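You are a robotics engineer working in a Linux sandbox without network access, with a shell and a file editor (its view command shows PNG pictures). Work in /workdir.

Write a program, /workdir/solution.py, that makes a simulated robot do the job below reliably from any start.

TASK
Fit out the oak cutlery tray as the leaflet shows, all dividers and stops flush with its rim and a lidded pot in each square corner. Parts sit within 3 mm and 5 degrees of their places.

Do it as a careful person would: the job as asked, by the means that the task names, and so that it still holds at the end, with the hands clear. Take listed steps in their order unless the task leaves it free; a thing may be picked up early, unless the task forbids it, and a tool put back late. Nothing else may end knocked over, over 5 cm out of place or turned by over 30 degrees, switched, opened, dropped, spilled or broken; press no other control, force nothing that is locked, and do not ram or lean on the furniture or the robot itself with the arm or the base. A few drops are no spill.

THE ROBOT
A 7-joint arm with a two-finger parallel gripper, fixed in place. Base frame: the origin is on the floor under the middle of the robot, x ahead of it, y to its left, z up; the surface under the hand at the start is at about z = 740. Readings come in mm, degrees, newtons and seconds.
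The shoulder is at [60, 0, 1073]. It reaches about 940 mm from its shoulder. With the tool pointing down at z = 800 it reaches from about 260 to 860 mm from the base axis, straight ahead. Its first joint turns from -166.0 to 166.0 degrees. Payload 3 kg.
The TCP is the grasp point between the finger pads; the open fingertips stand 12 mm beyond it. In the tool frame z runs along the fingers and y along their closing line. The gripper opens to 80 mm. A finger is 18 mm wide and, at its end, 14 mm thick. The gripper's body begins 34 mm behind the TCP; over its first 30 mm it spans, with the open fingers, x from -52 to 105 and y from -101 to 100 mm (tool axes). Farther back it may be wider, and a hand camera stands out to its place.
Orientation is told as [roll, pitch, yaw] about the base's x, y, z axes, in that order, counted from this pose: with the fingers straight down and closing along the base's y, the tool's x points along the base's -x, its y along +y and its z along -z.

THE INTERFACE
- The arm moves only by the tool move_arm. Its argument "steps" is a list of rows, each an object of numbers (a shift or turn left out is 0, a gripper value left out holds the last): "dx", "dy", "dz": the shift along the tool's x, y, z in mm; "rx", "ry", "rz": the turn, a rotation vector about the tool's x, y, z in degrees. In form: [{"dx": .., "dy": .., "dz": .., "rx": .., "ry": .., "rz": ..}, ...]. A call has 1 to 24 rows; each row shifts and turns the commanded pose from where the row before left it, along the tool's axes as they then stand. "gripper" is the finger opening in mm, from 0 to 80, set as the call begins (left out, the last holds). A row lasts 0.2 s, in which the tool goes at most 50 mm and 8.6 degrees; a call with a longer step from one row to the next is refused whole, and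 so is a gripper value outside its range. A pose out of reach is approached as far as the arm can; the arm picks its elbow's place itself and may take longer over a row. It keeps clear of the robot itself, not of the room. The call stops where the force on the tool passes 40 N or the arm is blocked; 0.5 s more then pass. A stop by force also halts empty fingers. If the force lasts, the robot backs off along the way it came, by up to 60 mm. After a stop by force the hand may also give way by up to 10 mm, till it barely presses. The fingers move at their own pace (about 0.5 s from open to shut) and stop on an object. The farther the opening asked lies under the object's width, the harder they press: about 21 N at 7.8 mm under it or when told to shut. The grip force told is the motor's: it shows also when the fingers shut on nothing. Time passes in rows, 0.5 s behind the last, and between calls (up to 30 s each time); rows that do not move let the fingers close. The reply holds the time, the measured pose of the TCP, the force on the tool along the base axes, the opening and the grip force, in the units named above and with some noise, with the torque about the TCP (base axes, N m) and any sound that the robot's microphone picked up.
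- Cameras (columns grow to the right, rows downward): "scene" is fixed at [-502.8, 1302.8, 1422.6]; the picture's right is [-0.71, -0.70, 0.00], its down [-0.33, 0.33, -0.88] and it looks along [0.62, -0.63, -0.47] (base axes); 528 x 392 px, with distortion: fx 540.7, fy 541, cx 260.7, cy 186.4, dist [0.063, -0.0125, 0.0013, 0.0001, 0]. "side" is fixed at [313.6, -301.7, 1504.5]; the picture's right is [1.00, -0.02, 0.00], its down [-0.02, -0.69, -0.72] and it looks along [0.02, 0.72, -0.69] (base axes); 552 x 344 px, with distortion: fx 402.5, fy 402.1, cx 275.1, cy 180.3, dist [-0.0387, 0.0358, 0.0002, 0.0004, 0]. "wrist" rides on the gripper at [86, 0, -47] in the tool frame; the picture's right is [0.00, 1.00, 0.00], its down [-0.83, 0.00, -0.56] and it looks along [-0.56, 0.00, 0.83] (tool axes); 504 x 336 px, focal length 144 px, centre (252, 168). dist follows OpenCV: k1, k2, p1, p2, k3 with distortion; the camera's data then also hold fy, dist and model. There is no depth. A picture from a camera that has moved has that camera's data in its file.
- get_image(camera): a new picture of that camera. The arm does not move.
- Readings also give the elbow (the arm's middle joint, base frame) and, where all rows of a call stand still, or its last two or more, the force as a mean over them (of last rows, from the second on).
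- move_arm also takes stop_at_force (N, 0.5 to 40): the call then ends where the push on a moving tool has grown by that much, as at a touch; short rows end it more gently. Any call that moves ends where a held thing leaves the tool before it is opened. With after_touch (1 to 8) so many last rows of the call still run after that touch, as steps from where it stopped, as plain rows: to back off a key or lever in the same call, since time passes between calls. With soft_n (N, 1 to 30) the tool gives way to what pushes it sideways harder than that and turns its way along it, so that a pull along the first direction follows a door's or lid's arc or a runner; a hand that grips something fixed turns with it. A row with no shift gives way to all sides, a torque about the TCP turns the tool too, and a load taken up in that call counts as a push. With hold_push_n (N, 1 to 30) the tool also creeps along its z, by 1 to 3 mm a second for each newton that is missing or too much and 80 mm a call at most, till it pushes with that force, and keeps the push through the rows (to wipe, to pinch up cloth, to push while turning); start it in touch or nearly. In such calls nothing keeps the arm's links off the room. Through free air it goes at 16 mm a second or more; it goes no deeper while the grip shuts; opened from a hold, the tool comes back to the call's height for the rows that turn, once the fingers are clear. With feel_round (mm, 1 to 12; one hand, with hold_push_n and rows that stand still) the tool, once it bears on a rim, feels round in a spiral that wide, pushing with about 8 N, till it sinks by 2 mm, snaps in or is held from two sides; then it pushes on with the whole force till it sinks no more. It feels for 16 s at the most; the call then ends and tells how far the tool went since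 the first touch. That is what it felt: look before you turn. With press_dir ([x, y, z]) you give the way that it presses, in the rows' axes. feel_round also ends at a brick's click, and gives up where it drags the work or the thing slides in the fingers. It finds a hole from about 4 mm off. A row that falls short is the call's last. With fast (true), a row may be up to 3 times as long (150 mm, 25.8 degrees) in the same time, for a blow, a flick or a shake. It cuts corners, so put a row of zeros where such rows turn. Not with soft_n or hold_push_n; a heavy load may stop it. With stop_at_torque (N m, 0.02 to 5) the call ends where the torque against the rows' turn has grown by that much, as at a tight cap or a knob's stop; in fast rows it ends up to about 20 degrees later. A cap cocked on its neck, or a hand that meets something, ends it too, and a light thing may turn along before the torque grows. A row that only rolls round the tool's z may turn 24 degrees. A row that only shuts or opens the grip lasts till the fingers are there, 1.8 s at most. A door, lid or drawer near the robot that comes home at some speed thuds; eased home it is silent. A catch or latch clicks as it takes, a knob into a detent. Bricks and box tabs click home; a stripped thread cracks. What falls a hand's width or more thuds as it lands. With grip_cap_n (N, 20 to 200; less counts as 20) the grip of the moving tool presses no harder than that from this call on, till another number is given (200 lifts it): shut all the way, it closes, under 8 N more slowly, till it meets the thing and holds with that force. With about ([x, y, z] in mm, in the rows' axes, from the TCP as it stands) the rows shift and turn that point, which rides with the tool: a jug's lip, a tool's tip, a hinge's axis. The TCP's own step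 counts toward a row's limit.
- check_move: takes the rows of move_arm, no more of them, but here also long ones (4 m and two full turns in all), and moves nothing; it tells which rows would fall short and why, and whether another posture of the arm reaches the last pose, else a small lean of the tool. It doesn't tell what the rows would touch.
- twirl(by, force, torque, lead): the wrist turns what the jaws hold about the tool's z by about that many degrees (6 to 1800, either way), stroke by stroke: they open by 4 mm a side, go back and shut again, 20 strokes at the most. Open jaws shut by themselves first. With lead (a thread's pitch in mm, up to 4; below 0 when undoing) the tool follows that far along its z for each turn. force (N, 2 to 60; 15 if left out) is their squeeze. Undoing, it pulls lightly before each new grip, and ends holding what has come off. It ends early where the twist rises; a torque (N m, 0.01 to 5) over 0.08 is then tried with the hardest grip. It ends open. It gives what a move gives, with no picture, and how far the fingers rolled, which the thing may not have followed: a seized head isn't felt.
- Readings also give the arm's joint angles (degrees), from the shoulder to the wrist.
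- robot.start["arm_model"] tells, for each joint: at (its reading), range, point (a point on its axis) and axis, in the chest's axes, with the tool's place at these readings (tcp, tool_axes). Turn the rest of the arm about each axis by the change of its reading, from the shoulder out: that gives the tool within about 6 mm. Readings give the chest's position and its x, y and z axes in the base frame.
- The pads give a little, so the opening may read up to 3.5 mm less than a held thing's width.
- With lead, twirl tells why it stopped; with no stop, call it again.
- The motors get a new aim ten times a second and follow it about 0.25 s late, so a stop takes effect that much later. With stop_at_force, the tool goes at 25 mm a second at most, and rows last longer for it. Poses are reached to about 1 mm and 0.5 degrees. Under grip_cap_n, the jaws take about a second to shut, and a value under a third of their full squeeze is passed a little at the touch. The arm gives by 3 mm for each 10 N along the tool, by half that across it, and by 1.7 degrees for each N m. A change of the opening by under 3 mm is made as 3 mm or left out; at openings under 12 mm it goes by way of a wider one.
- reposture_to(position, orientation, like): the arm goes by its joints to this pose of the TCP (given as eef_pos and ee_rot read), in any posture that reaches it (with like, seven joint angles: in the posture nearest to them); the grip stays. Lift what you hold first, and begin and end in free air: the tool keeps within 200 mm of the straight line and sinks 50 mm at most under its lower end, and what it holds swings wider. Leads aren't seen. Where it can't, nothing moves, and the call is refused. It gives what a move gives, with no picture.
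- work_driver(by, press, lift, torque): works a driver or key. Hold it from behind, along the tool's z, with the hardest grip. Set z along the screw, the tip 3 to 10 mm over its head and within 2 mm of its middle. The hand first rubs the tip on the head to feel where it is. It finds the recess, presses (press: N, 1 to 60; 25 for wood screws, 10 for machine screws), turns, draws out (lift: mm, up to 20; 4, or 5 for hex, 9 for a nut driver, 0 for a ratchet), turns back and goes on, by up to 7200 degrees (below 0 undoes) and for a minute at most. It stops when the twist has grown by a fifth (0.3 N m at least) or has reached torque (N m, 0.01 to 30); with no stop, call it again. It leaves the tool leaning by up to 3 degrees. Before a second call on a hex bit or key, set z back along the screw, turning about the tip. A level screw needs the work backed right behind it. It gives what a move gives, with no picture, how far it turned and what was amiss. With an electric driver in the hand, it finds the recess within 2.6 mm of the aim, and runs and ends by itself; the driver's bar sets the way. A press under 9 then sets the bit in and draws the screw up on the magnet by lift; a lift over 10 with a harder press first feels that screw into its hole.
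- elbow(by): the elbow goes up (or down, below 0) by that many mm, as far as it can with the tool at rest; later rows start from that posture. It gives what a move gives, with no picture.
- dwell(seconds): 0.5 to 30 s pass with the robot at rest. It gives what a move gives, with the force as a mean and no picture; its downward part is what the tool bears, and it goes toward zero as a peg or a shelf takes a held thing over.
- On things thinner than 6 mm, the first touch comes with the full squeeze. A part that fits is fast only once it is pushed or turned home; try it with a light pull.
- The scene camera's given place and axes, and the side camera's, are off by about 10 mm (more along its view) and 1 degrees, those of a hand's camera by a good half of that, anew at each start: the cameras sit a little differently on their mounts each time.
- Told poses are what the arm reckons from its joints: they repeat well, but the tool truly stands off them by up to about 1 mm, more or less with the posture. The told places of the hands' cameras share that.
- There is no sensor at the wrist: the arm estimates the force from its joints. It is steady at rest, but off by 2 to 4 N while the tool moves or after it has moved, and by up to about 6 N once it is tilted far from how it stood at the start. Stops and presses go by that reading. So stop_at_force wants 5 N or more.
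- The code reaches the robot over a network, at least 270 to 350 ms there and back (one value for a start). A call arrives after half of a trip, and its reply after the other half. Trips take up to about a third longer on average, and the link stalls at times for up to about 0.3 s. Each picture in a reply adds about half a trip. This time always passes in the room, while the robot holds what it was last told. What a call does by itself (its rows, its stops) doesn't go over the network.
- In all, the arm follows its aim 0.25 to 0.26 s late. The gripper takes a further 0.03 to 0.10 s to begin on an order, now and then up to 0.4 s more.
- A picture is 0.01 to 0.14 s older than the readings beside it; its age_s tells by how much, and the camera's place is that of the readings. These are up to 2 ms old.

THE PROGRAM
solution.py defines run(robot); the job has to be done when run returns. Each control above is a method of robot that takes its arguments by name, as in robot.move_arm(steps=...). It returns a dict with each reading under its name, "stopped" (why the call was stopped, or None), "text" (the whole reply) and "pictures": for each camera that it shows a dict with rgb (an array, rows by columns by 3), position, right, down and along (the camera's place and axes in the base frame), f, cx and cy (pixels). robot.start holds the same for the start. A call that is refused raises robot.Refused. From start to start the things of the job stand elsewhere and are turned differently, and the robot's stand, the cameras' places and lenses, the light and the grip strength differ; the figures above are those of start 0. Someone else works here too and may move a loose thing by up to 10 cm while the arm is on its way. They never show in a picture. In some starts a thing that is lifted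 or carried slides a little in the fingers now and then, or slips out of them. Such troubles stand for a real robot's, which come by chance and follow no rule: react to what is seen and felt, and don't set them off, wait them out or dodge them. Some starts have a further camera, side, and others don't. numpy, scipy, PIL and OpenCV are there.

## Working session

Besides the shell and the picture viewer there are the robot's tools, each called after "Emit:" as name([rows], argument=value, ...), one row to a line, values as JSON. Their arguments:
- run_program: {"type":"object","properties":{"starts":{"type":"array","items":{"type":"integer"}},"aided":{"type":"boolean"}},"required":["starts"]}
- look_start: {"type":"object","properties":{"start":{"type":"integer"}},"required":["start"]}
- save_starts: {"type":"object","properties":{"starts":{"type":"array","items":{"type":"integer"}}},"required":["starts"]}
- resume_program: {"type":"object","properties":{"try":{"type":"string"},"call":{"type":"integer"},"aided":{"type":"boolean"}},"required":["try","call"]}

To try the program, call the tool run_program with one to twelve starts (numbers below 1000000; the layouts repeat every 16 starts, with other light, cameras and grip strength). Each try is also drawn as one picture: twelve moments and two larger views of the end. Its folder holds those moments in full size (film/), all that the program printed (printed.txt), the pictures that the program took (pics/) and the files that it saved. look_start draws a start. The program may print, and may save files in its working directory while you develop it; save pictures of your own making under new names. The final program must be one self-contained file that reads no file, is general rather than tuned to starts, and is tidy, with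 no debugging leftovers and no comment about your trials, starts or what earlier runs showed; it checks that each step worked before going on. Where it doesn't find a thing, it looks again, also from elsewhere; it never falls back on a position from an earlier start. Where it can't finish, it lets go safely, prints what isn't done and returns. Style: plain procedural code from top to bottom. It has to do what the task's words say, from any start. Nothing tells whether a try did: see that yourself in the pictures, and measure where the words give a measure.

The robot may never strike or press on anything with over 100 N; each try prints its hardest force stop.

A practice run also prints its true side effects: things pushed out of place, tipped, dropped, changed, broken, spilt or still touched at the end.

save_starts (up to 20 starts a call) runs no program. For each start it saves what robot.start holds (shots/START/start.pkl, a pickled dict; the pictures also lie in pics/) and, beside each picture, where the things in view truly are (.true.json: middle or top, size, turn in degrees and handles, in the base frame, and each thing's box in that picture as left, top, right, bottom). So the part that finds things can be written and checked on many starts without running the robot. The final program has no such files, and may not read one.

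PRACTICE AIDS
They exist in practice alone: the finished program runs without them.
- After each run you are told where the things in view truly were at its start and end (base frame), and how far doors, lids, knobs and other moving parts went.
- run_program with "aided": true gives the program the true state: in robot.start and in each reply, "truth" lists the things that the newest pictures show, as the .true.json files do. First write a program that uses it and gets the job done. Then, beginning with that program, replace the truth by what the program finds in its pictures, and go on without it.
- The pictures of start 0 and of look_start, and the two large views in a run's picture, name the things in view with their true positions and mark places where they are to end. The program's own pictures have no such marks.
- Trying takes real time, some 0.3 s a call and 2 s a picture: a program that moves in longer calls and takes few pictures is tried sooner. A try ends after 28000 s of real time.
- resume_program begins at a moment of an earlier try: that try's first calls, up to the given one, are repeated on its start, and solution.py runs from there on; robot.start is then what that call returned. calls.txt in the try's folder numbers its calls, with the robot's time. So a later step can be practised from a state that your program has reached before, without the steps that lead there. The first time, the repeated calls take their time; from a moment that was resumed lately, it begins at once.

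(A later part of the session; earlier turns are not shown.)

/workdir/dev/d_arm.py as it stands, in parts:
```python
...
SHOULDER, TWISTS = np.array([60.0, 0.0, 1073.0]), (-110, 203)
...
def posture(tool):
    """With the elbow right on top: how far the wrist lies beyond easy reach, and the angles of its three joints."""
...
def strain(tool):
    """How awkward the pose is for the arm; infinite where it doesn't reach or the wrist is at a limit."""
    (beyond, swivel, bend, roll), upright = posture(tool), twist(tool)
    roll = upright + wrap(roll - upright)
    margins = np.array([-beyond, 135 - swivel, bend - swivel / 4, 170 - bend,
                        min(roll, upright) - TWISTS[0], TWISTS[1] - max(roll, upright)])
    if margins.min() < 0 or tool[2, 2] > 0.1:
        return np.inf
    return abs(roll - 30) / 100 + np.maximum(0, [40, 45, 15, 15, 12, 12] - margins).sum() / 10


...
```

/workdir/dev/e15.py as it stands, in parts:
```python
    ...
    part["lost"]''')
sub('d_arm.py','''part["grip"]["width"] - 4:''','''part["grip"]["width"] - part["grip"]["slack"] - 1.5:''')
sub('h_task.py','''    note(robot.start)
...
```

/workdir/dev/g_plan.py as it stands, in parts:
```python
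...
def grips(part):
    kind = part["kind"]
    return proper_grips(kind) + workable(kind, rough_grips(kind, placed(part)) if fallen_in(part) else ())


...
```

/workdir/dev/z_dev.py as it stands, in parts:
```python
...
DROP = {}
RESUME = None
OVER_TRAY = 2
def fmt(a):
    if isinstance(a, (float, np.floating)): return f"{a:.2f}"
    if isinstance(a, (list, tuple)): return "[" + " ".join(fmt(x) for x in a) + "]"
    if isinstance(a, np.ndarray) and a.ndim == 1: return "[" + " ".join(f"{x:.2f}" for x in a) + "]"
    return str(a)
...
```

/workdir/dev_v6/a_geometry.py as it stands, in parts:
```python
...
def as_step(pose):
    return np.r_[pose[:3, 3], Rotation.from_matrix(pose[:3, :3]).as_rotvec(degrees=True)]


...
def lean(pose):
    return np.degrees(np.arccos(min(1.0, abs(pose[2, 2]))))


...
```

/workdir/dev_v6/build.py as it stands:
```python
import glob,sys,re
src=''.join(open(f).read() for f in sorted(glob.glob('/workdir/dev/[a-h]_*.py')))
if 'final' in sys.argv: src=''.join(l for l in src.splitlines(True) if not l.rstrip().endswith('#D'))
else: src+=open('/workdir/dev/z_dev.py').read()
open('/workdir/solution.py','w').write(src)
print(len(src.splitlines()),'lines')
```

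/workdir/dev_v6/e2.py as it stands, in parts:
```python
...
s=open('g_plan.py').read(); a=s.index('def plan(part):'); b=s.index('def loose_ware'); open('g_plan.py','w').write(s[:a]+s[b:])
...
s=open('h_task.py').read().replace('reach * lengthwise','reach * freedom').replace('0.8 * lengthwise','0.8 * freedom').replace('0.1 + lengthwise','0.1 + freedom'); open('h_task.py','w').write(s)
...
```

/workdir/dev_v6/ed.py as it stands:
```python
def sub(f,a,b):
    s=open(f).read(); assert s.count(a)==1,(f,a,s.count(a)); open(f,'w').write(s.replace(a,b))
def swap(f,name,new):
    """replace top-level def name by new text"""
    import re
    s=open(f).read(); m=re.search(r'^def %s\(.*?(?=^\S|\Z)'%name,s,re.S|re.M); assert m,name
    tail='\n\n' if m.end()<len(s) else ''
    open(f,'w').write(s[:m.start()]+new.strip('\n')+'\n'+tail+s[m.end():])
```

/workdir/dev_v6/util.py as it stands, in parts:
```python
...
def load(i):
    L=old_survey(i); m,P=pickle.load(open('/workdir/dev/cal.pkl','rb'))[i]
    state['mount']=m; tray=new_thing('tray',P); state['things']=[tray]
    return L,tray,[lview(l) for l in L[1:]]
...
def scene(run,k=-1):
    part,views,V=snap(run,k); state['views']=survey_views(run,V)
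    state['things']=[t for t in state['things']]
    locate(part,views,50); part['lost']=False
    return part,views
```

Emit:
run_program(starts=[60,61,62,63,64,65,66,67,68,69,70,71], aided=true)

```text
start 60: the program ran to its end; ended at 1140 s after 662 calls; force stops 0; side effects: none; picture: runs/028_start60/film.png
truly, at the start (base frame, mm): cross divider middle [528.0, 421.0, 766.0], turned 45.0 degrees; housed divider middle [123.0, 785.0, 766.0], turned -45.0 degrees; plain divider middle [189.0, 719.0, 766.0], turned -45.0 degrees; plain divider middle [90.0, 818.0, 766.0], turned -45.0 degrees; housed divider middle [156.0, 752.0, 766.0], turned -45.0 degrees; lane stop middle [474.0, 262.0, 766.0], turned -45.0 degrees; walnut pot middle [633.0, 187.0, 768.0], turned 31.0 degrees; pot lid middle [634.0, 412.0, 753.0], turned 94.0 degrees; lane stop middle [541.0, 194.0, 766.0], turned -45.0 degrees; walnut pot middle [780.0, 314.0, 768.0], turned -60.0 degrees; pot lid middle [647.0, 293.0, 753.0], turned 155.0 degrees
truly, at the end (base frame, mm): cross divider middle [406.0, 617.0, 768.0], turned 135.0 degrees; housed divider middle [288.0, 638.0, 768.0], turned -45.0 degrees; plain divider middle [334.0, 592.0, 768.0], turned -45.0 degrees; plain divider middle [381.0, 546.0, 768.0], turned -45.0 degrees; housed divider middle [428.0, 500.0, 768.0], turned -45.0 degrees; lane stop middle [239.0, 637.0, 768.0], turned -45.0 degrees; walnut pot middle [336.0, 733.0, 774.0], turned 135.0 degrees; pot lid middle [336.0, 733.0, 808.0], turned 135.0 degrees; lane stop middle [427.0, 451.0, 768.0], turned -45.0 degrees; walnut pot middle [523.0, 548.0, 774.0], turned -45.0 degrees; pot lid middle [523.0, 548.0, 808.0], turned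 -135.0 degrees; oak cutlery tray middle [358.0, 569.0, 765.0], turned -45.0 degrees; leaflet middle [476.0, 842.0, 873.0], turned -50.0 degrees
lane stop: it does not go in
The tray is fitted out.

start 61: the program ran to its end; ended at 1000 s after 584 calls; force stops 0; side effects: none; picture: runs/028_start61/film.png
truly, at the start (base frame, mm): cross divider middle [492.0, 315.0, 766.0], turned 45.0 degrees; housed divider middle [87.0, 679.0, 766.0], turned -45.0 degrees; plain divider middle [153.0, 613.0, 766.0], turned -45.0 degrees; plain divider middle [54.0, 712.0, 766.0], turned -45.0 degrees; housed divider middle [120.0, 646.0, 766.0], turned -45.0 degrees; lane stop middle [438.0, 156.0, 766.0], turned -45.0 degrees; walnut pot middle [575.0, 131.0, 768.0], turned -150.0 degrees; pot lid middle [486.0, 195.0, 753.0], turned 12.0 degrees; lane stop middle [506.0, 88.0, 766.0], turned -45.0 degrees; walnut pot middle [717.0, 195.0, 768.0], turned 157.0 degrees; pot lid middle [689.0, 455.0, 753.0], turned 52.0 degrees; oak cutlery tray middle [322.0, 463.0, 765.0], turned -45.0 degrees
truly, at the end (base frame, mm): cross divider middle [371.0, 512.0, 768.0], turned 135.0 degrees; housed divider middle [253.0, 533.0, 768.0], turned -45.0 degrees; plain divider middle [300.0, 487.0, 768.0], turned -45.0 degrees; plain divider middle [346.0, 441.0, 768.0], turned -45.0 degrees; housed divider middle [392.0, 394.0, 768.0], turned -45.0 degrees; lane stop middle [205.0, 532.0, 768.0], turned -45.0 degrees; walnut pot middle [302.0, 627.0, 774.0], turned -45.0 degrees; pot lid middle [302.0, 627.0, 808.0], turned 45.0 degrees; lane stop middle [391.0, 346.0, 768.0], turned 135.0 degrees; walnut pot middle [487.0, 443.0, 774.0], turned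 135.0 degrees; pot lid middle [487.0, 442.0, 808.0], turned 44.0 degrees; oak cutlery tray middle [322.0, 463.0, 765.0], turned -45.0 degrees; leaflet middle [483.0, 721.0, 873.0], turned -41.0 degrees
The tray is fitted out.

start 62: the program ran to its end; ended at 973 s after 534 calls; force stops 0; side effects: none; picture: runs/028_start62/film.png
truly, at the start (base frame, mm): cross divider middle [563.0, 386.0, 766.0], turned 45.0 degrees; housed divider middle [158.0, 750.0, 766.0], turned -45.0 degrees; plain divider middle [224.0, 684.0, 766.0], turned -45.0 degrees; plain divider middle [125.0, 783.0, 766.0], turned -45.0 degrees; housed divider middle [191.0, 717.0, 766.0], turned -45.0 degrees; lane stop middle [509.0, 226.0, 766.0], turned -45.0 degrees; walnut pot middle [682.0, 367.0, 768.0], turned 172.0 degrees; pot lid middle [574.0, 307.0, 753.0], turned -141.0 degrees; lane stop middle [576.0, 159.0, 766.0], turned -45.0 degrees; walnut pot middle [760.0, 164.0, 768.0], turned -127.0 degrees; pot lid middle [713.0, 236.0, 753.0], turned -55.0 degrees
truly, at the end (base frame, mm): cross divider middle [441.0, 583.0, 768.0], turned 135.0 degrees; housed divider middle [323.0, 604.0, 768.0], turned -45.0 degrees; plain divider middle [369.0, 558.0, 768.0], turned -45.0 degrees; plain divider middle [416.0, 512.0, 768.0], turned -45.0 degrees; housed divider middle [462.0, 466.0, 768.0], turned -45.0 degrees; lane stop middle [274.0, 603.0, 768.0], turned -45.0 degrees; walnut pot middle [371.0, 700.0, 774.0], turned -135.0 degrees; pot lid middle [371.0, 700.0, 808.0], turned -136.0 degrees; lane stop middle [460.0, 417.0, 768.0], turned -45.0 degrees; walnut pot middle [557.0, 514.0, 774.0], turned -135.0 degrees; pot lid middle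 [557.0, 514.0, 808.0], turned -45.0 degrees; oak cutlery tray middle [392.0, 535.0, 765.0], turned -45.0 degrees; leaflet middle [630.0, 776.0, 873.0], turned -37.0 degrees
The tray is fitted out.

start 63: the program ran to its end; ended at 1640 s after 800 calls; force stops 0; side effects: none; picture: runs/028_start63/film.png
truly, at the start (base frame, mm): cross divider middle [492.0, 315.0, 766.0], turned 45.0 degrees; housed divider middle [87.0, 679.0, 766.0], turned -45.0 degrees; plain divider middle [153.0, 613.0, 766.0], turned -45.0 degrees; plain divider middle [54.0, 712.0, 766.0], turned -45.0 degrees; housed divider middle [120.0, 646.0, 766.0], turned -45.0 degrees; lane stop middle [438.0, 156.0, 766.0], turned -45.0 degrees; walnut pot middle [757.0, 234.0, 768.0], turned -166.0 degrees; pot lid middle [677.0, 469.0, 753.0], turned 46.0 degrees; lane stop middle [506.0, 88.0, 766.0], turned -45.0 degrees; walnut pot middle [680.0, 182.0, 768.0], turned -116.0 degrees; pot lid middle [612.0, 74.0, 753.0], turned -71.0 degrees; oak cutlery tray middle [322.0, 463.0, 765.0], turned -45.0 degrees; leaflet middle [492.0, 705.0, 873.0], turned -54.0 degrees
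truly, at the end (base frame, mm): cross divider middle [370.0, 511.0, 768.0], turned 135.0 degrees; housed divider middle [253.0, 532.0, 768.0], turned -45.0 degrees; plain divider middle [299.0, 486.0, 768.0], turned -45.0 degrees; plain divider middle [345.0, 440.0, 768.0], turned -45.0 degrees; housed divider middle [391.0, 394.0, 768.0], turned -45.0 degrees; lane stop middle [204.0, 532.0, 768.0], turned -45.0 degrees; walnut pot middle [487.0, 441.0, 774.0], turned -135.0 degrees; pot lid middle [302.0, 627.0, 808.0], turned 44.0 degrees; lane stop middle [391.0, 346.0, 768.0], turned 135.0 degrees; walnut pot middle [302.0, 627.0, 774.0], turned -46.0 degrees; pot lid middle [487.0, 441.0, 808.0], turned -45.0 degrees; oak cutlery tray middle [322.0, 463.0, 765.0], turned -45.0 degrees; leaflet middle [492.0, 705.0, 873.0], turned -54.0 degrees
left housed divider: it slipped out of the fingers
left housed divider: it slipped out of the fingers
pot: it slipped out of the fingers
pot: it slipped out of the fingers
pot: it is no longer where it was
The tray is fitted out.

start 64: the program ran to its end; ended at 955 s after 552 calls; force stops 0; side effects: none; picture: runs/028_start64/film.png
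truly, at the start (base frame, mm): cross divider middle [457.0, 351.0, 766.0], turned 45.0 degrees; housed divider middle [52.0, 714.0, 766.0], turned -45.0 degrees; plain divider middle [118.0, 648.0, 766.0], turned -45.0 degrees; plain divider middle [19.0, 747.0, 766.0], turned -45.0 degrees; housed divider middle [85.0, 681.0, 766.0], turned -45.0 degrees; lane stop middle [403.0, 191.0, 766.0], turned -45.0 degrees; walnut pot middle [566.0, 276.0, 768.0], turned 7.0 degrees; pot lid middle [481.0, 216.0, 753.0], turned -37.0 degrees; lane stop middle [470.0, 124.0, 766.0], turned -45.0 degrees; walnut pot middle [677.0, 246.0, 768.0], turned 94.0 degrees; pot lid middle [579.0, 114.0, 753.0], turned 126.0 degrees
truly, at the end (base frame, mm): cross divider middle [335.0, 547.0, 768.0], turned 135.0 degrees; housed divider middle [218.0, 568.0, 768.0], turned -45.0 degrees; plain divider middle [264.0, 522.0, 768.0], turned -45.0 degrees; plain divider middle [310.0, 476.0, 768.0], turned -45.0 degrees; housed divider middle [356.0, 430.0, 768.0], turned -45.0 degrees; lane stop middle [169.0, 568.0, 768.0], turned -45.0 degrees; walnut pot middle [267.0, 663.0, 774.0], turned 45.0 degrees; pot lid middle [266.0, 663.0, 808.0], turned 46.0 degrees; lane stop middle [355.0, 381.0, 768.0], turned -45.0 degrees; walnut pot middle [451.0, 477.0, 774.0], turned 135.0 degrees; pot lid middle [451.0, 477.0, 808.0], turned 135.0 degrees; oak cutlery tray middle [287.0, 499.0, 765.0], turned -45.0 degrees; leaflet middle [500.0, 763.0, 873.0], turned -62.0 degrees
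The tray is fitted out.

start 65: the program ran to its end; ended at 999 s after 564 calls; force stops 0; side effects: none; picture: runs/028_start65/film.png
truly, at the start (base frame, mm): cross divider middle [671.0, -175.0, 766.0], turned 0.0 degrees; housed divider middle [642.0, 368.0, 766.0], turned -90.0 degrees; plain divider middle [642.0, 275.0, 766.0], turned -90.0 degrees; plain divider middle [642.0, 415.0, 766.0], turned -90.0 degrees; housed divider middle [642.0, 322.0, 766.0], turned -90.0 degrees; lane stop middle [520.0, -250.0, 766.0], turned -90.0 degrees; walnut pot middle [810.0, -367.0, 768.0], turned -56.0 degrees; pot lid middle [545.0, -440.0, 753.0], turned -35.0 degrees; lane stop middle [520.0, -345.0, 766.0], turned -90.0 degrees; walnut pot middle [704.0, -287.0, 768.0], turned -40.0 degrees; pot lid middle [715.0, -390.0, 753.0], turned 140.0 degrees; oak cutlery tray middle [655.0, 50.0, 765.0], turned -90.0 degrees
truly, at the end (base frame, mm): cross divider middle [723.0, 50.0, 768.0], turned 90.0 degrees; housed divider middle [655.0, 148.0, 768.0], turned -90.0 degrees; plain divider middle [655.0, 83.0, 768.0], turned -90.0 degrees; plain divider middle [655.0, 17.0, 768.0], turned -90.0 degrees; housed divider middle [655.0, -48.0, 768.0], turned -90.0 degrees; lane stop middle [619.0, 183.0, 768.0], turned -90.0 degrees; walnut pot middle [757.0, -81.0, 774.0], turned 180.0 degrees; pot lid middle [756.0, -81.0, 808.0], turned 0.0 degrees; lane stop middle [620.0, -81.0, 768.0], turned 90.0 degrees; walnut pot middle [756.0, 181.0, 774.0], turned 0.0 degrees; pot lid middle [756.0, 181.0, 808.0], turned 179.0 degrees; oak cutlery tray middle [655.0, 50.0, 765.0], turned -90.0 degrees; leaflet middle [983.0, -25.0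, 873.0], turned -81.0 degrees
The tray is fitted out.

start 66: the program ran to its end; ended at 986 s after 536 calls; force stops 0; side effects: none; picture: runs/028_start66/film.png
truly, at the start (base frame, mm): cross divider middle [528.0, 421.0, 766.0], turned 45.0 degrees; housed divider middle [123.0, 785.0, 766.0], turned -45.0 degrees; plain divider middle [189.0, 719.0, 766.0], turned -45.0 degrees; plain divider middle [90.0, 818.0, 766.0], turned -45.0 degrees; housed divider middle [156.0, 752.0, 766.0], turned -45.0 degrees; lane stop middle [474.0, 262.0, 766.0], turned -45.0 degrees; walnut pot middle [657.0, 130.0, 768.0], turned -21.0 degrees; pot lid middle [731.0, 463.0, 753.0], turned -168.0 degrees; lane stop middle [541.0, 194.0, 766.0], turned -45.0 degrees; walnut pot middle [553.0, 324.0, 768.0], turned 101.0 degrees; pot lid middle [611.0, 399.0, 753.0], turned 107.0 degrees; oak cutlery tray middle [357.0, 569.0, 765.0], turned -45.0 degrees
truly, at the end (base frame, mm): cross divider middle [405.0, 617.0, 768.0], turned 135.0 degrees; housed divider middle [288.0, 638.0, 768.0], turned -45.0 degrees; plain divider middle [334.0, 592.0, 768.0], turned -45.0 degrees; plain divider middle [381.0, 546.0, 768.0], turned -45.0 degrees; housed divider middle [426.0, 500.0, 768.0], turned -45.0 degrees; lane stop middle [239.0, 637.0, 768.0], turned -45.0 degrees; walnut pot middle [522.0, 548.0, 774.0], turned -44.0 degrees; pot lid middle [523.0, 548.0, 808.0], turned -134.0 degrees; lane stop middle [426.0, 451.0, 768.0], turned -45.0 degrees; walnut pot middle [336.0, 733.0, 774.0], turned 135.0 degrees; pot lid middle [336.0, 732.0, 808.0], turned 135.0 degrees; oak cutlery tray middle [357.0, 569.0, 765.0], turned -45.0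 degrees; leaflet middle [561.0, 857.0, 873.0], turned -59.0 degrees
The tray is fitted out.

start 67: the program ran to its end; ended at 923 s after 533 calls; force stops 0; side effects: none; picture: runs/028_start67/film.png
truly, at the start (base frame, mm): cross divider middle [528.0, 421.0, 766.0], turned 45.0 degrees; housed divider middle [123.0, 785.0, 766.0], turned -45.0 degrees; plain divider middle [189.0, 719.0, 766.0], turned -45.0 degrees; plain divider middle [90.0, 818.0, 766.0], turned -45.0 degrees; housed divider middle [156.0, 752.0, 766.0], turned -45.0 degrees; lane stop middle [474.0, 262.0, 766.0], turned -45.0 degrees; walnut pot middle [647.0, 297.0, 768.0], turned -78.0 degrees; pot lid middle [578.0, 369.0, 753.0], turned -23.0 degrees; lane stop middle [541.0, 194.0, 766.0], turned -45.0 degrees; walnut pot middle [719.0, 367.0, 768.0], turned -116.0 degrees; pot lid middle [689.0, 172.0, 753.0], turned -23.0 degrees; oak cutlery tray middle [357.0, 569.0, 765.0], turned -45.0 degrees
truly, at the end (base frame, mm): cross divider middle [405.0, 618.0, 768.0], turned 135.0 degrees; housed divider middle [287.0, 639.0, 768.0], turned -45.0 degrees; plain divider middle [333.0, 593.0, 768.0], turned -45.0 degrees; plain divider middle [380.0, 546.0, 768.0], turned -45.0 degrees; housed divider middle [426.0, 501.0, 768.0], turned -45.0 degrees; lane stop middle [238.0, 638.0, 768.0], turned -45.0 degrees; walnut pot middle [336.0, 734.0, 774.0], turned 45.0 degrees; pot lid middle [336.0, 733.0, 808.0], turned 45.0 degrees; lane stop middle [425.0, 452.0, 768.0], turned -45.0 degrees; walnut pot middle [521.0, 548.0, 774.0], turned -135.0 degrees; pot lid middle [521.0, 549.0, 808.0], turned 45.0 degrees; oak cutlery tray middle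 [357.0, 570.0, 765.0], turned -45.0 degrees; leaflet middle [606.0, 769.0, 873.0], turned -39.0 degrees
The tray is fitted out.

start 68: the program ran to its end; ended at 1788 s after 797 calls; force stops 0; side effects: none; picture: runs/028_start68/film.png
truly, at the start (base frame, mm): cross divider middle [421.0, -598.0, 766.0], turned -45.0 degrees; housed divider middle [785.0, -194.0, 766.0], turned -135.0 degrees; plain divider middle [719.0, -260.0, 766.0], turned -135.0 degrees; plain divider middle [818.0, -161.0, 766.0], turned -135.0 degrees; housed divider middle [752.0, -227.0, 766.0], turned -135.0 degrees; lane stop middle [262.0, -545.0, 766.0], turned -135.0 degrees; walnut pot middle [468.0, -758.0, 768.0], turned 45.0 degrees; pot lid middle [258.0, -773.0, 753.0], turned -134.0 degrees; lane stop middle [194.0, -612.0, 766.0], turned -135.0 degrees; walnut pot middle [379.0, -703.0, 768.0], turned 158.0 degrees; pot lid middle [231.0, -661.0, 753.0], turned -121.0 degrees
truly, at the end (base frame, mm): cross divider middle [618.0, -477.0, 768.0], turned 45.0 degrees; housed divider middle [639.0, -359.0, 768.0], turned -135.0 degrees; plain divider middle [593.0, -405.0, 768.0], turned -135.0 degrees; plain divider middle [547.0, -451.0, 768.0], turned -135.0 degrees; housed divider middle [500.0, -497.0, 768.0], turned -135.0 degrees; lane stop middle [638.0, -310.0, 768.0], turned -135.0 degrees; walnut pot middle [500.0, -817.0, 768.0], turned 39.0 degrees; pot lid middle [258.0, -773.0, 753.0], turned -134.0 degrees; lane stop middle [452.0, -496.0, 768.0], turned 45.0 degrees; walnut pot middle [735.0, -407.0, 774.0], turned -135.0 degrees; pot lid middle [231.0, -661.0, 753.0], turned -121.0 degrees; leaflet middle [770.0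, -694.0, 873.0], turned -132.0 degrees; oak cutlery tray middle [570.0, -428.0, 765.0], turned -135.0 degrees
plain divider: it slipped out of the fingers
right housed divider: it slipped out of the fingers
right housed divider: it slipped out of the fingers
lane stop: it slipped out of the fingers
pot: it is no longer where it was
pot: the hand can't get at it
pot: the hand can't get at it
pot: the hand can't get at it
pot: the hand can't get at it
pot: the hand can't get at it
pot: the hand can't get at it
pot: the hand can't get at it
pot: the hand can't get at it
pot: the hand can't get at it
pot: the hand can't get at it
pot: the hand can't get at it
pot: the hand can't get at it
pot: the hand can't get at it
pot: the hand can't get at it
pot: the hand can't get at it
pot: the hand can't get at it
pot: the hand can't get at it
pot: the hand can't get at it
pot: the hand can't get at it
pot: the hand can't get at it
pot: the hand can't get at it
pot: the hand can't get at it
pot: the hand can't get at it
Not fitted: pot, lid, lid

start 69: the program ran to its end; ended at 880 s after 499 calls; force stops 0; side effects: none; picture: runs/028_start69/film.png
truly, at the start (base frame, mm): cross divider middle [457.0, 421.0, 766.0], turned 45.0 degrees; housed divider middle [52.0, 785.0, 766.0], turned -45.0 degrees; plain divider middle [118.0, 719.0, 766.0], turned -45.0 degrees; plain divider middle [19.0, 818.0, 766.0], turned -45.0 degrees; housed divider middle [85.0, 752.0, 766.0], turned -45.0 degrees; lane stop middle [403.0, 262.0, 766.0], turned -45.0 degrees; walnut pot middle [552.0, 351.0, 768.0], turned 88.0 degrees; pot lid middle [508.0, 242.0, 753.0], turned -69.0 degrees; lane stop middle [470.0, 194.0, 766.0], turned -45.0 degrees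; walnut pot middle [670.0, 383.0, 768.0], turned 175.0 degrees; pot lid middle [635.0, 191.0, 753.0], turned -34.0 degrees; oak cutlery tray middle [286.0, 569.0, 765.0], turned -45.0 degrees
truly, at the end (base frame, mm): cross divider middle [334.0, 617.0, 768.0], turned 135.0 degrees; housed divider middle [216.0, 639.0, 768.0], turned -45.0 degrees; plain divider middle [263.0, 592.0, 768.0], turned -45.0 degrees; plain divider middle [310.0, 546.0, 768.0], turned -45.0 degrees; housed divider middle [356.0, 500.0, 768.0], turned -45.0 degrees; lane stop middle [168.0, 638.0, 768.0], turned -45.0 degrees; walnut pot middle [264.0, 732.0, 774.0], turned 135.0 degrees; pot lid middle [264.0, 732.0, 808.0], turned -45.0 degrees; lane stop middle [355.0, 451.0, 768.0], turned -45.0 degrees; walnut pot middle [451.0, 548.0, 774.0], turned 135.0 degrees; pot lid middle [451.0, 547.0, 808.0], turned 44.0 degrees; oak cutlery tray middle [286.0, 569.0, 765.0], turned -45.0 degrees; leaflet middle [519.0, 830.0, 873.0], turned -46.0 degrees
The tray is fitted out.

start 70: the program ran to its end; ended at 1078 s after 630 calls; force stops 0; side effects: none; picture: runs/028_start70/film.png
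truly, at the start (base frame, mm): cross divider middle [671.0, -75.0, 766.0], turned 0.0 degrees; housed divider middle [642.0, 468.0, 766.0], turned -90.0 degrees; plain divider middle [642.0, 375.0, 766.0], turned -90.0 degrees; plain divider middle [642.0, 515.0, 766.0], turned -90.0 degrees; housed divider middle [642.0, 422.0, 766.0], turned -90.0 degrees; lane stop middle [520.0, -150.0, 766.0], turned -90.0 degrees; walnut pot middle [706.0, -153.0, 768.0], turned 173.0 degrees; pot lid middle [608.0, -174.0, 753.0], turned -124.0 degrees; lane stop middle [520.0, -245.0, 766.0], turned -90.0 degrees; walnut pot middle [813.0, -260.0, 768.0], turned 52.0 degrees; pot lid middle [556.0, -372.0, 753.0], turned 27.0 degrees
truly, at the end (base frame, mm): cross divider middle [724.0, 150.0, 768.0], turned 90.0 degrees; housed divider middle [656.0, 248.0, 768.0], turned -90.0 degrees; plain divider middle [656.0, 182.0, 768.0], turned -90.0 degrees; plain divider middle [656.0, 117.0, 768.0], turned -90.0 degrees; housed divider middle [656.0, 51.0, 768.0], turned -90.0 degrees; lane stop middle [621.0, 282.0, 768.0], turned -90.0 degrees; walnut pot middle [758.0, 280.0, 774.0], turned -90.0 degrees; pot lid middle [758.0, 280.0, 808.0], turned -90.0 degrees; lane stop middle [621.0, 18.0, 768.0], turned -90.0 degrees; walnut pot middle [758.0, 18.0, 774.0], turned 90.0 degrees; pot lid middle [758.0, 18.0, 808.0], turned 90.0 degrees; oak cutlery tray middle [656.0, 150.0, 765.0], turned -90.0 degrees; leaflet middle [996.0, 173.0, 873.0], turned -91.0 degrees
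pot: it is no longer where it was
The tray is fitted out.

start 71: the program ran to its end; ended at 871 s after 491 calls; force stops 0; side effects: none; picture: runs/028_start71/film.png
truly, at the start (base frame, mm): cross divider middle [457.0, 351.0, 766.0], turned 45.0 degrees; housed divider middle [52.0, 714.0, 766.0], turned -45.0 degrees; plain divider middle [118.0, 648.0, 766.0], turned -45.0 degrees; plain divider middle [19.0, 747.0, 766.0], turned -45.0 degrees; housed divider middle [85.0, 681.0, 766.0], turned -45.0 degrees; lane stop middle [403.0, 191.0, 766.0], turned -45.0 degrees; walnut pot middle [530.0, 339.0, 768.0], turned 5.0 degrees; pot lid middle [471.0, 229.0, 753.0], turned 159.0 degrees; lane stop middle [470.0, 124.0, 766.0], turned -45.0 degrees; walnut pot middle [639.0, 438.0, 768.0], turned 40.0 degrees; pot lid middle [623.0, 186.0, 753.0], turned -6.0 degrees; oak cutlery tray middle [286.0, 499.0, 765.0], turned -45.0 degrees; leaflet middle [533.0, 729.0, 873.0], turned -57.0 degrees
truly, at the end (base frame, mm): cross divider middle [335.0, 547.0, 768.0], turned 135.0 degrees; housed divider middle [217.0, 568.0, 768.0], turned -45.0 degrees; plain divider middle [263.0, 522.0, 768.0], turned -45.0 degrees; plain divider middle [310.0, 476.0, 768.0], turned -45.0 degrees; housed divider middle [356.0, 430.0, 768.0], turned -45.0 degrees; lane stop middle [169.0, 567.0, 768.0], turned -45.0 degrees; walnut pot middle [265.0, 662.0, 774.0], turned 45.0 degrees; pot lid middle [265.0, 662.0, 808.0], turned -135.0 degrees; lane stop middle [356.0, 381.0, 768.0], turned -45.0 degrees; walnut pot middle [451.0, 478.0, 774.0], turned -45.0 degrees; pot lid middle [452.0, 478.0, 808.0], turned 45.0 degrees; oak cutlery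 tray middle [287.0, 499.0, 765.0], turned -45.0 degrees; leaflet middle [533.0, 729.0, 873.0], turned -57.0 degrees
The tray is fitted out.
```

```bash
cd /workdir/dev; grep -v 'fits\|locate\|  tray\|settle' /workdir/runs/028_start68/dev.txt | grep -A22 'SETBACK pot it is no' | cut -c1-180; echo; grep -v 'locate' /workdir/runs/028_start60/dev.txt | grep -B62 -A22 'SETBACK stop' | cut -c1-170
```

```text
900s c475 SETBACK pot it is no longer where it was
926s c488 again pot 108 [468.07 -757.93 740.63 -0.07 -0.16 -134.45]
926s c488 found True [499.43 -817.31 740.15 -0.06 0.26 -141.55] up 1.00 [walnut pot [0.51 0.39 -0.15] 39.00 0]
926s c488 plan pot 0 []
926s c488    detour 0 240 inf
926s c488    slides 276 0 0 []
926s c488 SETBACK pot the hand can't get at it
965s c502 again pot 112 [499.43 -817.31 740.15 -0.06 0.26 -141.55]
965s c502 found True [499.81 -817.25 740.13 0.63 0.66 -141.49] up 1.00 [walnut pot [0.33 0.56 -0.13] 39.00 0]
965s c502 plan pot 0 []
965s c502    detour 0 240 inf
965s c502    slides 276 0 0 []
965s c502 SETBACK pot the hand can't get at it
1004s c516 again pot 116 [499.81 -817.25 740.13 0.63 0.66 -141.49]
1004s c516 found True [499.70 -817.10 739.83 -0.01 2.24 -141.71] up 1.00 [walnut pot [0.02 0.89 0.18] 39.00 0]
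1004s c516 plan pot 0 []
1004s c516    detour 0 240 inf
1004s c516    slides 276 0 0 []
1004s c516 SETBACK pot the hand can't get at it
1025s c520 drift [-0.66 0.07 -2.30 -0.20 -0.20 -0.22]
1043s c530 again pot 120 [499.70 -817.10 739.83 -0.01 2.24 -141.71]
1043s c530 found True [499.94 -817.12 740.23 0.48 1.43 -141.86] up 1.00 [walnut pot [0.06 0.68 -0.23] 39.00 0]
1043s c530 plan pot 0 []

533s c296    tray 0.58 [0.32 -0.36 0.21 0.16 -0.05 -0.03]
533s c296    fits [[0.62 [-0.46 -0.66 -0.19]] [0.57 [-0.54 -0.81 -0.28]]]
533s c296 hover stop 66 0.62 [-0.46 -0.47 -0.66 -0.01 -0.19 0.01] 0.00 0
544s c303 settle 3 [0.04 0.09 0.38]
547s c306    fits [[0.54 [-0.39 0.16 0.37]] [0.52 [-0.27 -0.04 0.14]]]
547s c306 down 67 0.54 [-0.20 0.60 -0.40] 33.00 [33.41 33.40 32.79 32.78]
552s c309    fits [[0.50 [-0.39 0.24 1.22]] [0.45 [-2.11 2.16 3.75]]]
552s c309 down 68 0.50 [0.00 0.00 -1.50] 1.00 [2.44 2.43 0.44 0.43]
572s c318    tray 0.60 [-0.17 0.29 0.01 0.09 -0.01 0.02]
572s c318 seated stop 70 [0.48 0.44] [-0.13 -0.20 0.09 0.02] True
572s c318 plan stop 192 [1 1 4 4 5 5 7 7]
579s c321 pre-grasp stop 71 0.58 [0.20 -0.06 -0.01 0.01 -0.01 -0.29]
584s c323 gripped 8.10 8.00 [-0.68 0.33 -0.51 -0.08 0.16 -0.16] [0.00 0.00 0.00 0.00 0.00 0.00]
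598s c333    tray 0.48 [-0.01 -0.02 0.40 -0.04 -0.00 0.03]
598s c333    fits [[0.57 [-1.32 0.94 0.61]] [0.52 [-1.41 0.74 0.50]]]
598s c333 hover stop 74 0.57 [-1.32 -0.47 0.94 0.02 0.61 -0.00] 0.00 0
601s c334 settle 0 [0.05 0.18 0.43]
603s c335 stopped: stopped in row 5: the force on the tool changed by as much a [-0.60 0.20 -1.50] [427.20 451.00 819.10]
604s c337    fits [[0.52 [0.22 -0.24 -0.48]] [0.49 [-0.64 0.45 0.72]]]
604s c337 down 75 0.52 [-0.20 1.00 -2.90] 33.00 [40.75 40.79 41.09 41.13]
616s c347    tray 0.51 [0.05 0.07 0.19 -0.11 -0.03 0.07]
616s c347    fits [[0.55 [-0.40 -0.08 0.19]] [0.52 [-0.46 -0.35 -0.03]]]
616s c347 hover stop 78 0.55 [-0.40 -0.00 -0.08 -0.01 0.19 0.08] 0.00 0
618s c348 settle 0 [0.03 0.12 0.14]
620s c349 stopped: stopped in row 5: the force on the tool changed by as much a [-0.50 0.20 -1.20] [427.40 451.50 819.40]
622s c351    fits [[0.54 [-0.06 0.28 0.08]] [0.50 [-0.27 0.45 0.38]]]
622s c351 down 79 0.54 [-0.40 0.00 -1.20] 33.00 [41.44 41.45 41.44 41.46]
633s c361    tray 0.50 [-0.10 -0.19 0.07 0.04 -0.07 -0.12]
633s c361    fits [[0.56 [0.42 -0.11 -0.37]] [0.52 [0.52 0.18 -0.17]]]
633s c361 hover stop 82 0.56 [0.42 0.03 -0.11 0.01 -0.37 -0.04] 0.50 0
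646s c370 settle 4 [0.17 0.14 0.11]
648s c371 stopped: stopped in row 6: the force on the tool changed by as much a [-0.90 -0.50 0.50] [427.60 451.20 819.60]
649s c373    fits [[0.52 [-0.39 0.38 0.51]] [0.49 [-0.71 0.66 0.98]]]
649s c373 down 83 0.52 [-0.60 -0.70 0.10] 33.00 [42.28 42.24 41.63 41.59]
660s c383    tray 0.50 [0.06 0.18 0.17 -0.00 -0.03 0.08]
660s c383    fits [[0.59 [0.50 -0.04 -0.35]] [0.55 [0.45 -0.17 -0.44]]]
660s c383 hover stop 86 0.59 [0.50 0.03 -0.04 0.01 -0.35 -0.02] -0.50 0
676s c394 settle 5 [0.22 0.25 0.22]
678s c395 stopped: stopped in row 5: the force on the tool changed by as much a [-0.30 1.20 -2.10] [426.40 452.00 819.10]
679s c397    fits [[0.56 [-0.36 -0.08 0.05]] [0.52 [0.14 -0.04 -0.27]]]
679s c397 down 87 0.56 [-0.20 1.20 -2.30] 33.00 [41.33 41.34 41.40 41.41]
690s c407    tray 0.49 [-0.05 -0.12 -0.09 0.12 -0.05 -0.14]
690s c407    fits [[0.57 [0.39 -0.00 -0.26]] [0.53 [0.45 0.06 -0.24]]]
690s c407 hover stop 90 0.57 [0.39 -0.03 -0.00 -0.01 -0.26 -0.08] 0.00 0.60
698s c412 settle 2 [0.08 0.17 0.18]
700s c413 stopped: stopped in row 6: the force on the tool changed by as much a [-1.20 -0.30 -1.80] [427.20 451.80 819.30]
702s c415    fits [[0.52 [0.33 -0.22 -0.37]] [0.48 [-0.66 -0.53 0.00]]]
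702s c415 down 91 0.52 [-0.60 -0.10 -2.70] 33.00 [41.43 41.40 42.07 42.04]
713s c425    tray 0.52 [0.16 0.07 0.17 -0.05 -0.01 0.11]
713s c425    fits [[0.57 [-0.38 -0.01 0.20]] [0.52 [-0.75 -0.57 -0.11]]]
713s c425 hover stop 94 0.57 [-0.38 0.03 -0.01 0.01 0.20 -0.05] 0.00 -0.60
718s c428 settle 1 [0.20 0.08 0.17]
720s c429 stopped: stopped in row 6: the force on the tool changed by as much a [1.00 -1.50 -0.90] [427.40 451.50 819.10]
721s c431    fits [[0.50 [-0.39 0.31 0.39]] [0.45 [0.87 -0.80 -1.46]]]
721s c431 down 95 0.50 [0.50 0.30 0.40] 33.00 [42.71 42.71 41.84 41.84]
732s c441    tray 0.50 [-0.09 0.15 0.33 -0.09 0.01 0.03]
732s c441    fits [[0.58 [0.62 0.15 -0.29]] [0.54 [0.65 0.09 -0.39]]]
732s c441 hover stop 98 0.58 [0.62 0.06 0.15 0.04 -0.29 -0.01] 1.30 0
745s c450 settle 4 [0.03 0.20 0.24]
748s c451 stopped: stopped in row 5: the force on the tool changed by as much a [-1.90 1.60 0.50] [426.80 451.80 818.10]
749s c453    fits [[0.52 [0.00 0.48 -0.28]] [0.50 [2.23 0.22 -3.98]]]
749s c453 down 99 0.52 [-2.80 2.80 0.20] 33.00 [41.02 41.04 41.50 41.53]
751s c454 SETBACK stop it does not go in
757s c456 drift [2.56 -1.06 0.96 -0.19 -0.17 -0.42]
763s c463    fits [[0.70 [1.03 -0.68 -1.46]] [0.69 [2.31 -0.29 -3.79]]]
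768s c465 set down [0.35 0.59 0.28 0.02 -0.09 -0.14] [-0.10 -0.60 -0.80]
801s c481 again stop 103 [542.23 193.60 744.04 -0.18 0.10 -44.80]
801s c481 found True [543.93 192.75 743.95 -0.31 -0.41 -44.76] up 1.00 [lane stop [-0.83 0.08 0.05] -45.00 0]
801s c481 plan stop 185 [1 1 4 4 5 5 7 7]
815s c484 pre-grasp stop 107 0.63 [-0.13 -0.13 0.02 0.02 -0.01 0.03]
820s c486 gripped 8.10 8.00 [-0.08 0.33 0.17 -0.10 -0.09 0.17] [0.00 0.00 0.00 0.00 0.00 0.00]
834s c496    tray 0.50 [0.05 -0.13 0.09 0.06 -0.04 -0.11]
834s c496    fits [[0.57 [-0.53 -0.39 0.18]] [0.53 [-0.51 -0.30 0.25]]]
834s c496 hover stop 110 0.57 [-0.53 -0.42 -0.39 0.07 0.18 -0.02] 0.00 0
836s c497 settle 0 [0.06 0.20 0.08]
839s c500    fits [[0.54 [-0.39 0.37 0.65]] [0.43 [0.97 -1.21 -1.71]]]
839s c500 down 111 0.54 [-1.30 0.80 -2.90] 33.00 [33.69 33.70 32.92 32.94]
844s c503    fits [[0.69 [-0.40 1.04 1.20]] [0.67 [-2.68 2.90 4.34]]]
844s c503 down 112 0.69 [-0.20 -0.30 -1.50] 1.00 [3.91 3.93 1.79 1.81]
864s c512    tray 0.59 [-0.12 0.06 -0.24 0.04 0.05 -0.05]
864s c512 seated stop 114 [0.56 0.51] [0.26 0.26 0.13 0.13] True
864s c512 plan pot 186 [0 1 1 2 3 3 3 3]
876s c516 pre-grasp pot 115 0.60 [0.36 0.54 -0.77 -0.03 0.13 -0.06]
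881s c518 gripped 55.40 56.00 [0.03 0.15 -0.27 0.00 -0.04 -0.08] [0.00 0.00 0.00 0.00 0.00 0.00]
900s c529    tray 0.60 [0.24 -0.56 -0.84 -0.16 0.26 0.02]
```

View /workdir/runs/028_start68/film.png

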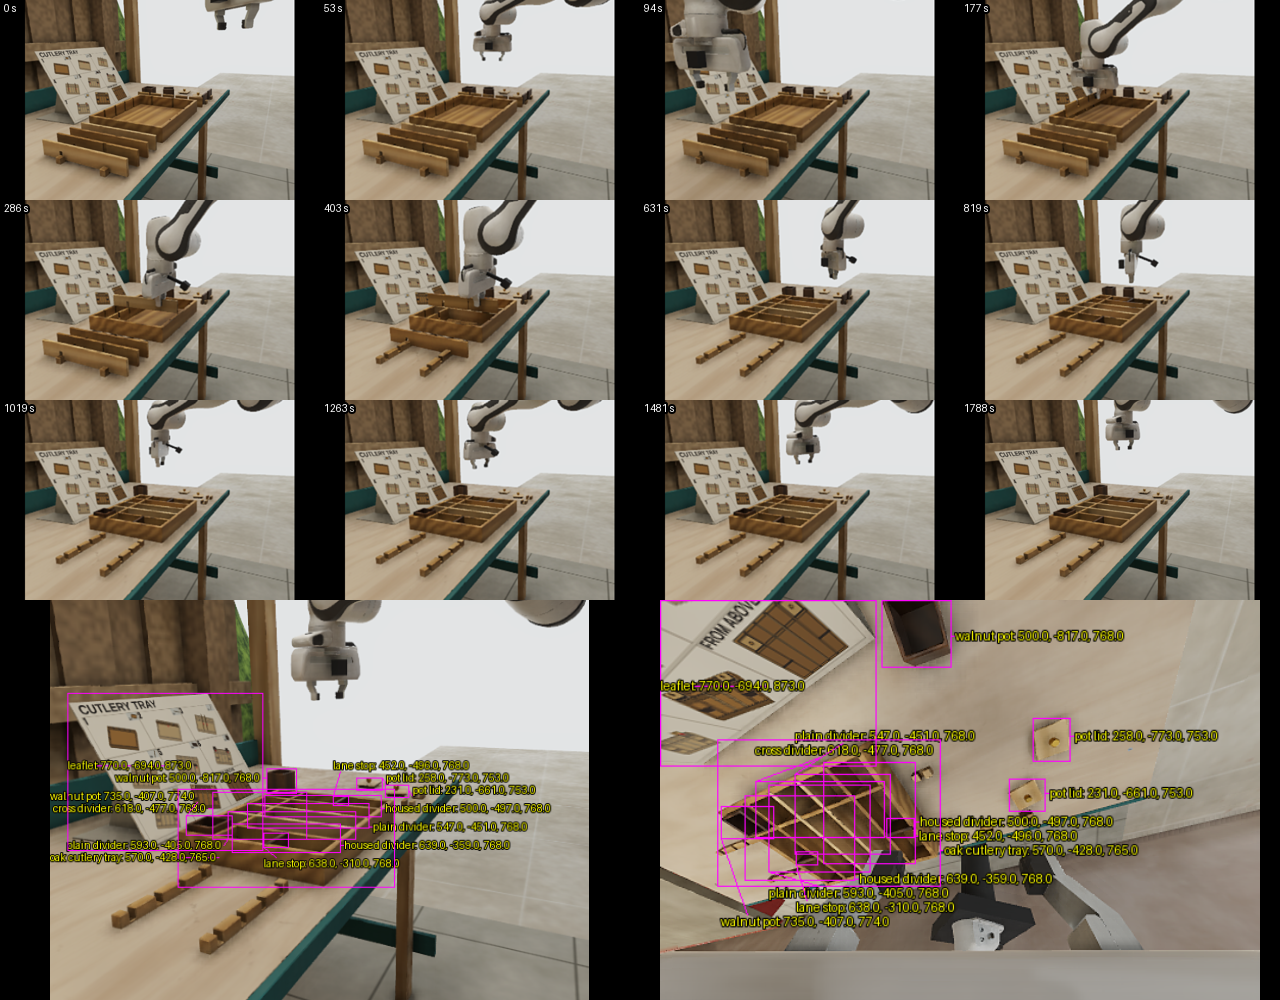

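```bash
cd /workdir/dev; cat > t18.py <<'E'
exec(open('util.py').read())
start,calls=pickle.load(open('/workdir/runs/028_start68/calls.pkl','rb'))
last=None
for k,(n,kw,r) in enumerate(calls[:490]):
    P=[t['centre'] for t in r.get('truth') or [] if 'walnut pot' in t['name'] and t['centre'][1]<-740]
    if P and P[0]!=last: last=P[0]; print(k,P[0],r.get('eef_pos'))
S=pickle.load(open('/workdir/runs/028_start68/snapshots.pkl','rb')); k=[i for i,s in enumerate(S) if s[1]['kind']=='pot'][0]; print('snapshot',k)
part,views=scene('028_start68',k); print(views[-1]['call'])
o=[]
for g in grips(part):
    tool=part['pose']@g['entry']
    if tool[2,2]<0.1: o.append((posture(tool),lean(tool),as_step(g['pose'])[:3],g['opening'],norm(tool[:3,3]-SHOULDER)))
for x in sorted(o,key=lambda x:x[0][0])[:30:3]: print(fmt(list(x[0])),fmt(x[1:]))
E
OMP_NUM_THREADS=1 python3 t18.py | cut -c1-200; cat ik.py | head -40
```

```text
0 [468.0, -758.0, 768.0] [405.2, -553.3, 1032.4]
472 [497.0, -811.0, 768.0] [440.3, -730.5, 836.1]
473 [500.0, -817.0, 768.0] [440.3, -730.3, 836.0]
snapshot 4
   locate [0.28] 0.49 [[0.28 0.49] [0.13 0.32] [0.13 0.27] [0.12 0.30] [0.12 0.24] [0.10 0.29] [0.10 0.31] [0.10 0.26]]
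488
[12.36 21.24 15.76 -153.89] [44.71 [-32.24 0.00 60.24] 70.00 937.02]
[12.36 21.24 15.76 26.11] [44.71 [-32.24 0.00 60.24] 70.00 937.02]
[13.73 20.90 16.60 -154.10] [44.71 [-30.12 0.00 58.12] 70.00 939.63]
[13.73 20.90 16.60 25.90] [44.71 [-30.12 0.00 58.12] 70.00 939.63]
[14.47 159.86 34.47 163.14] [89.71 [-34.00 0.00 28.00] 70.00 945.10]
[14.47 159.86 34.47 -16.86] [89.71 [-34.00 0.00 28.00] 63.00 945.10]
[16.90 19.83 19.84 -154.67] [44.71 [-25.17 0.00 53.17] 70.00 945.73]
[16.90 19.83 19.84 25.33] [44.71 [-25.17 0.00 53.17] 70.00 945.73]
[16.96 158.70 31.38 161.56] [89.71 [-31.00 0.00 28.00] 70.00 947.90]
[16.96 158.70 31.38 -18.44] [89.71 [-31.00 0.00 28.00] 63.00 947.90]
from util import *
start,calls=pickle.load(open('/workdir/runs/012_start6/calls.pkl','rb'))
AM=start['arm_model']
if __name__=='__main__':
    print(AM); print(start.keys())
    print([t for t in calls[-1][2]['truth'] if 'leaf' in t['name']])
    print(calls[77][0],calls[77][2].keys())
```

```bash
cd /workdir/dev; cat > t19.py <<'E'
import glob,json,numpy as np
out={}
for d in glob.glob('/workdir/shots/*'):
    T={}
    for f in glob.glob(d+'/**/*.true.json',recursive=True):
        j=json.load(open(f)); j=j if isinstance(j,list) else j.get('things') or j.get('truth')
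        for t in j:
            if 'pot' in t['name']: c=t.get('centre') or t.get('middle'); T[tuple(c)]=(t['name'][-3:],round(np.hypot(c[0]-60,c[1])))
    out[int(d.split('/')[-1])]=sorted(T.values(),key=lambda x:-x[1])
for k in sorted(out)[:20]: print(k,out[k])
E
python3 t19.py; grep -h 'no longer\|found True' /workdir/runs/028_start70/dev.txt /workdir/runs/028_start63/dev.txt | cut -c1-150;  grep -h ' again ' /workdir/runs/028_start70/dev.txt /workdir/runs/028_start63/dev.txt | cut -c1-150
```

```text
0 [('pot', 664), ('pot', 576), ('lid', 531), ('lid', 473)]
1 [('pot', 835), ('lid', 762), ('pot', 705), ('lid', 655)]
2 [('lid', 815), ('lid', 680), ('pot', 611), ('pot', 590)]
3 [('pot', 754), ('pot', 658), ('lid', 652), ('lid', 636)]
4 [('pot', 861), ('lid', 797), ('pot', 772), ('lid', 683)]
5 [('pot', 720), ('lid', 606), ('pot', 604), ('lid', 509)]
6 [('pot', 797), ('pot', 664), ('lid', 620), ('lid', 575)]
7 [('pot', 726), ('lid', 593), ('pot', 580), ('lid', 470)]
8 [('pot', 726), ('lid', 597), ('lid', 511), ('pot', 507)]
9 [('lid', 633), ('pot', 553), ('pot', 552), ('lid', 461)]
10 [('lid', 602), ('pot', 576), ('pot', 507), ('lid', 413)]
11 [('lid', 720), ('pot', 695), ('pot', 656), ('lid', 569)]
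12 [('pot', 785), ('lid', 707), ('lid', 656), ('pot', 603)]
13 [('lid', 776), ('pot', 685), ('pot', 531), ('lid', 469)]
14 [('pot', 722), ('pot', 719), ('lid', 694), ('lid', 599)]
15 [('lid', 775), ('pot', 735), ('pot', 646), ('lid', 557)]
807s c481 SETBACK pot it is no longer where it was
832s c494 found True [855.39 -293.31 740.90 0.33 0.23 -38.47] up 1.00 [walnut pot [-0.44 -0.50 -0.90] 51.00 0]
397s c213 found True [85.24 678.25 743.95 0.50 0.22 45.04] up 1.00 [housed divider [-0.39 -0.11 0.05] -45.00 0]
451s c234 found True [146.21 583.71 766.69 112.73 45.05 27.67] up -0.49 [housed divider [-0.70 0.93 -1.93] 135.00 120]
511s c255 found True [143.83 582.24 763.27 111.28 45.90 27.96] up -0.47 [housed divider [-0.60 0.39 1.15] 135.00 120]
572s c276 found True [89.56 528.23 764.81 112.70 46.59 27.04] up -0.50 [housed divider [-0.05 0.26 0.16] 135.00 120]
652s c311 found True [547.75 262.42 744.08 42.07 -99.97 -100.23] up 0.00 [housed divider [0.06 0.28 -0.18] 46.00 90]
723s c344 found True [534.91 278.79 743.22 30.45 -72.28 -118.20] up 0.45 [housed divider [0.05 0.44 -0.21] 135.00 62]
778s c364 found True [513.54 301.16 739.50 0.09 -0.58 -135.02] up 1.00 [housed divider [-0.45 -0.31 0.50] 135.00 0]
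1182s c584 found True [607.01 264.87 739.69 0.27 0.17 -12.87] up 1.00 [walnut pot [-0.07 0.28 0.31] -103.00 0]
1301s c642 found True [726.40 294.92 767.48 35.26 -106.28 -107.01] up 0.00 [walnut pot [0.15 -0.50 0.40] -144.00 90]
1363s c668 SETBACK pot it is no longer where it was
1429s c694 found True [553.01 131.77 739.54 0.26 -0.05 148.70] up 1.00 [walnut pot [-0.09 0.27 0.46] -121.00 0]
832s c494 again pot 100 [813.33 -260.25 741.15 0.11 -0.04 -37.71]
397s c213 again left 48 [87.58 679.12 795.92 0.27 0.16 45.00]
451s c234 again left 53 [168.18 585.42 815.74 0.39 -0.13 46.20]
511s c255 again left 57 [99.75 539.16 766.69 112.73 45.05 27.67]
572s c276 again left 61 [98.14 536.46 763.27 111.28 45.90 27.96]
652s c311 again left 69 [525.12 287.47 782.57 65.16 -157.33 -27.53]
723s c344 again left 77 [531.36 281.46 756.62 36.87 -88.61 -109.33]
778s c364 again left 81 [514.19 298.66 743.22 30.45 -72.28 -118.20]
1182s c584 again pot 126 [589.34 290.04 815.03 -0.18 0.01 -8.80]
1301s c642 again pot 139 [744.41 221.16 820.08 -0.03 -0.00 14.40]
1390s c681 again pot 148 [555.10 215.45 740.43 -0.24 -0.05 -120.05]
```

```bash
cd /workdir/dev; python3 - <<'E'
from ed import *
sub('d_arm.py','margins = np.array([-beyond, 135','margins = np.array([14 - beyond, 135')
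sub('d_arm.py','''    return abs(roll - 30) / 100 + np.maximum(0, [40, 45, 15, 15, 12, 12] - margins).sum() / 10''','''    return abs(roll - 30) / 100 + np.maximum(0, [54, 45, 15, 15, 12, 12] - margins).sum() / 10 + 4 * max(0.0, beyond)''')
sub('z_dev.py','RESUME = None','RESUME = ("028_start68", 4)')
E
python3 build.py
```

```text
1984 lines
```

Emit:
resume_program(try="028_start68", call=488, aided=true)

```text
start 68: the program ran to its end; ended at 1138 s after 112 calls; force stops 0; side effects: none; picture: runs/029_start68/film.png
truly, at the start (base frame, mm): cross divider middle [421.0, -598.0, 766.0], turned -45.0 degrees; housed divider middle [785.0, -194.0, 766.0], turned -135.0 degrees; plain divider middle [719.0, -260.0, 766.0], turned -135.0 degrees; plain divider middle [818.0, -161.0, 766.0], turned -135.0 degrees; housed divider middle [752.0, -227.0, 766.0], turned -135.0 degrees; lane stop middle [262.0, -545.0, 766.0], turned -135.0 degrees; walnut pot middle [468.0, -758.0, 768.0], turned 45.0 degrees; pot lid middle [258.0, -773.0, 753.0], turned -134.0 degrees; lane stop middle [194.0, -612.0, 766.0], turned -135.0 degrees; walnut pot middle [379.0, -703.0, 768.0], turned 158.0 degrees; pot lid middle [231.0, -661.0, 753.0], turned -121.0 degrees
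truly, at the end (base frame, mm): cross divider middle [618.0, -477.0, 768.0], turned 45.0 degrees; housed divider middle [639.0, -359.0, 768.0], turned -135.0 degrees; plain divider middle [593.0, -405.0, 768.0], turned -135.0 degrees; plain divider middle [547.0, -452.0, 768.0], turned -135.0 degrees; housed divider middle [500.0, -497.0, 768.0], turned -135.0 degrees; lane stop middle [638.0, -310.0, 768.0], turned -135.0 degrees; walnut pot middle [548.0, -593.0, 774.0], turned 44.0 degrees; pot lid middle [258.0, -773.0, 753.0], turned -134.0 degrees; lane stop middle [452.0, -496.0, 768.0], turned 45.0 degrees; walnut pot middle [735.0, -407.0, 774.0], turned -135.0 degrees; pot lid middle [231.0, -661.0, 753.0], turned -121.0 degrees; oak cutlery tray middle [570.0, -428.0, 765.0], turned -135.0 degrees; leaflet middle [770.0, -694.0, 873.0], turned -132.0 degrees
pot: it slipped out of the fingers
True
```

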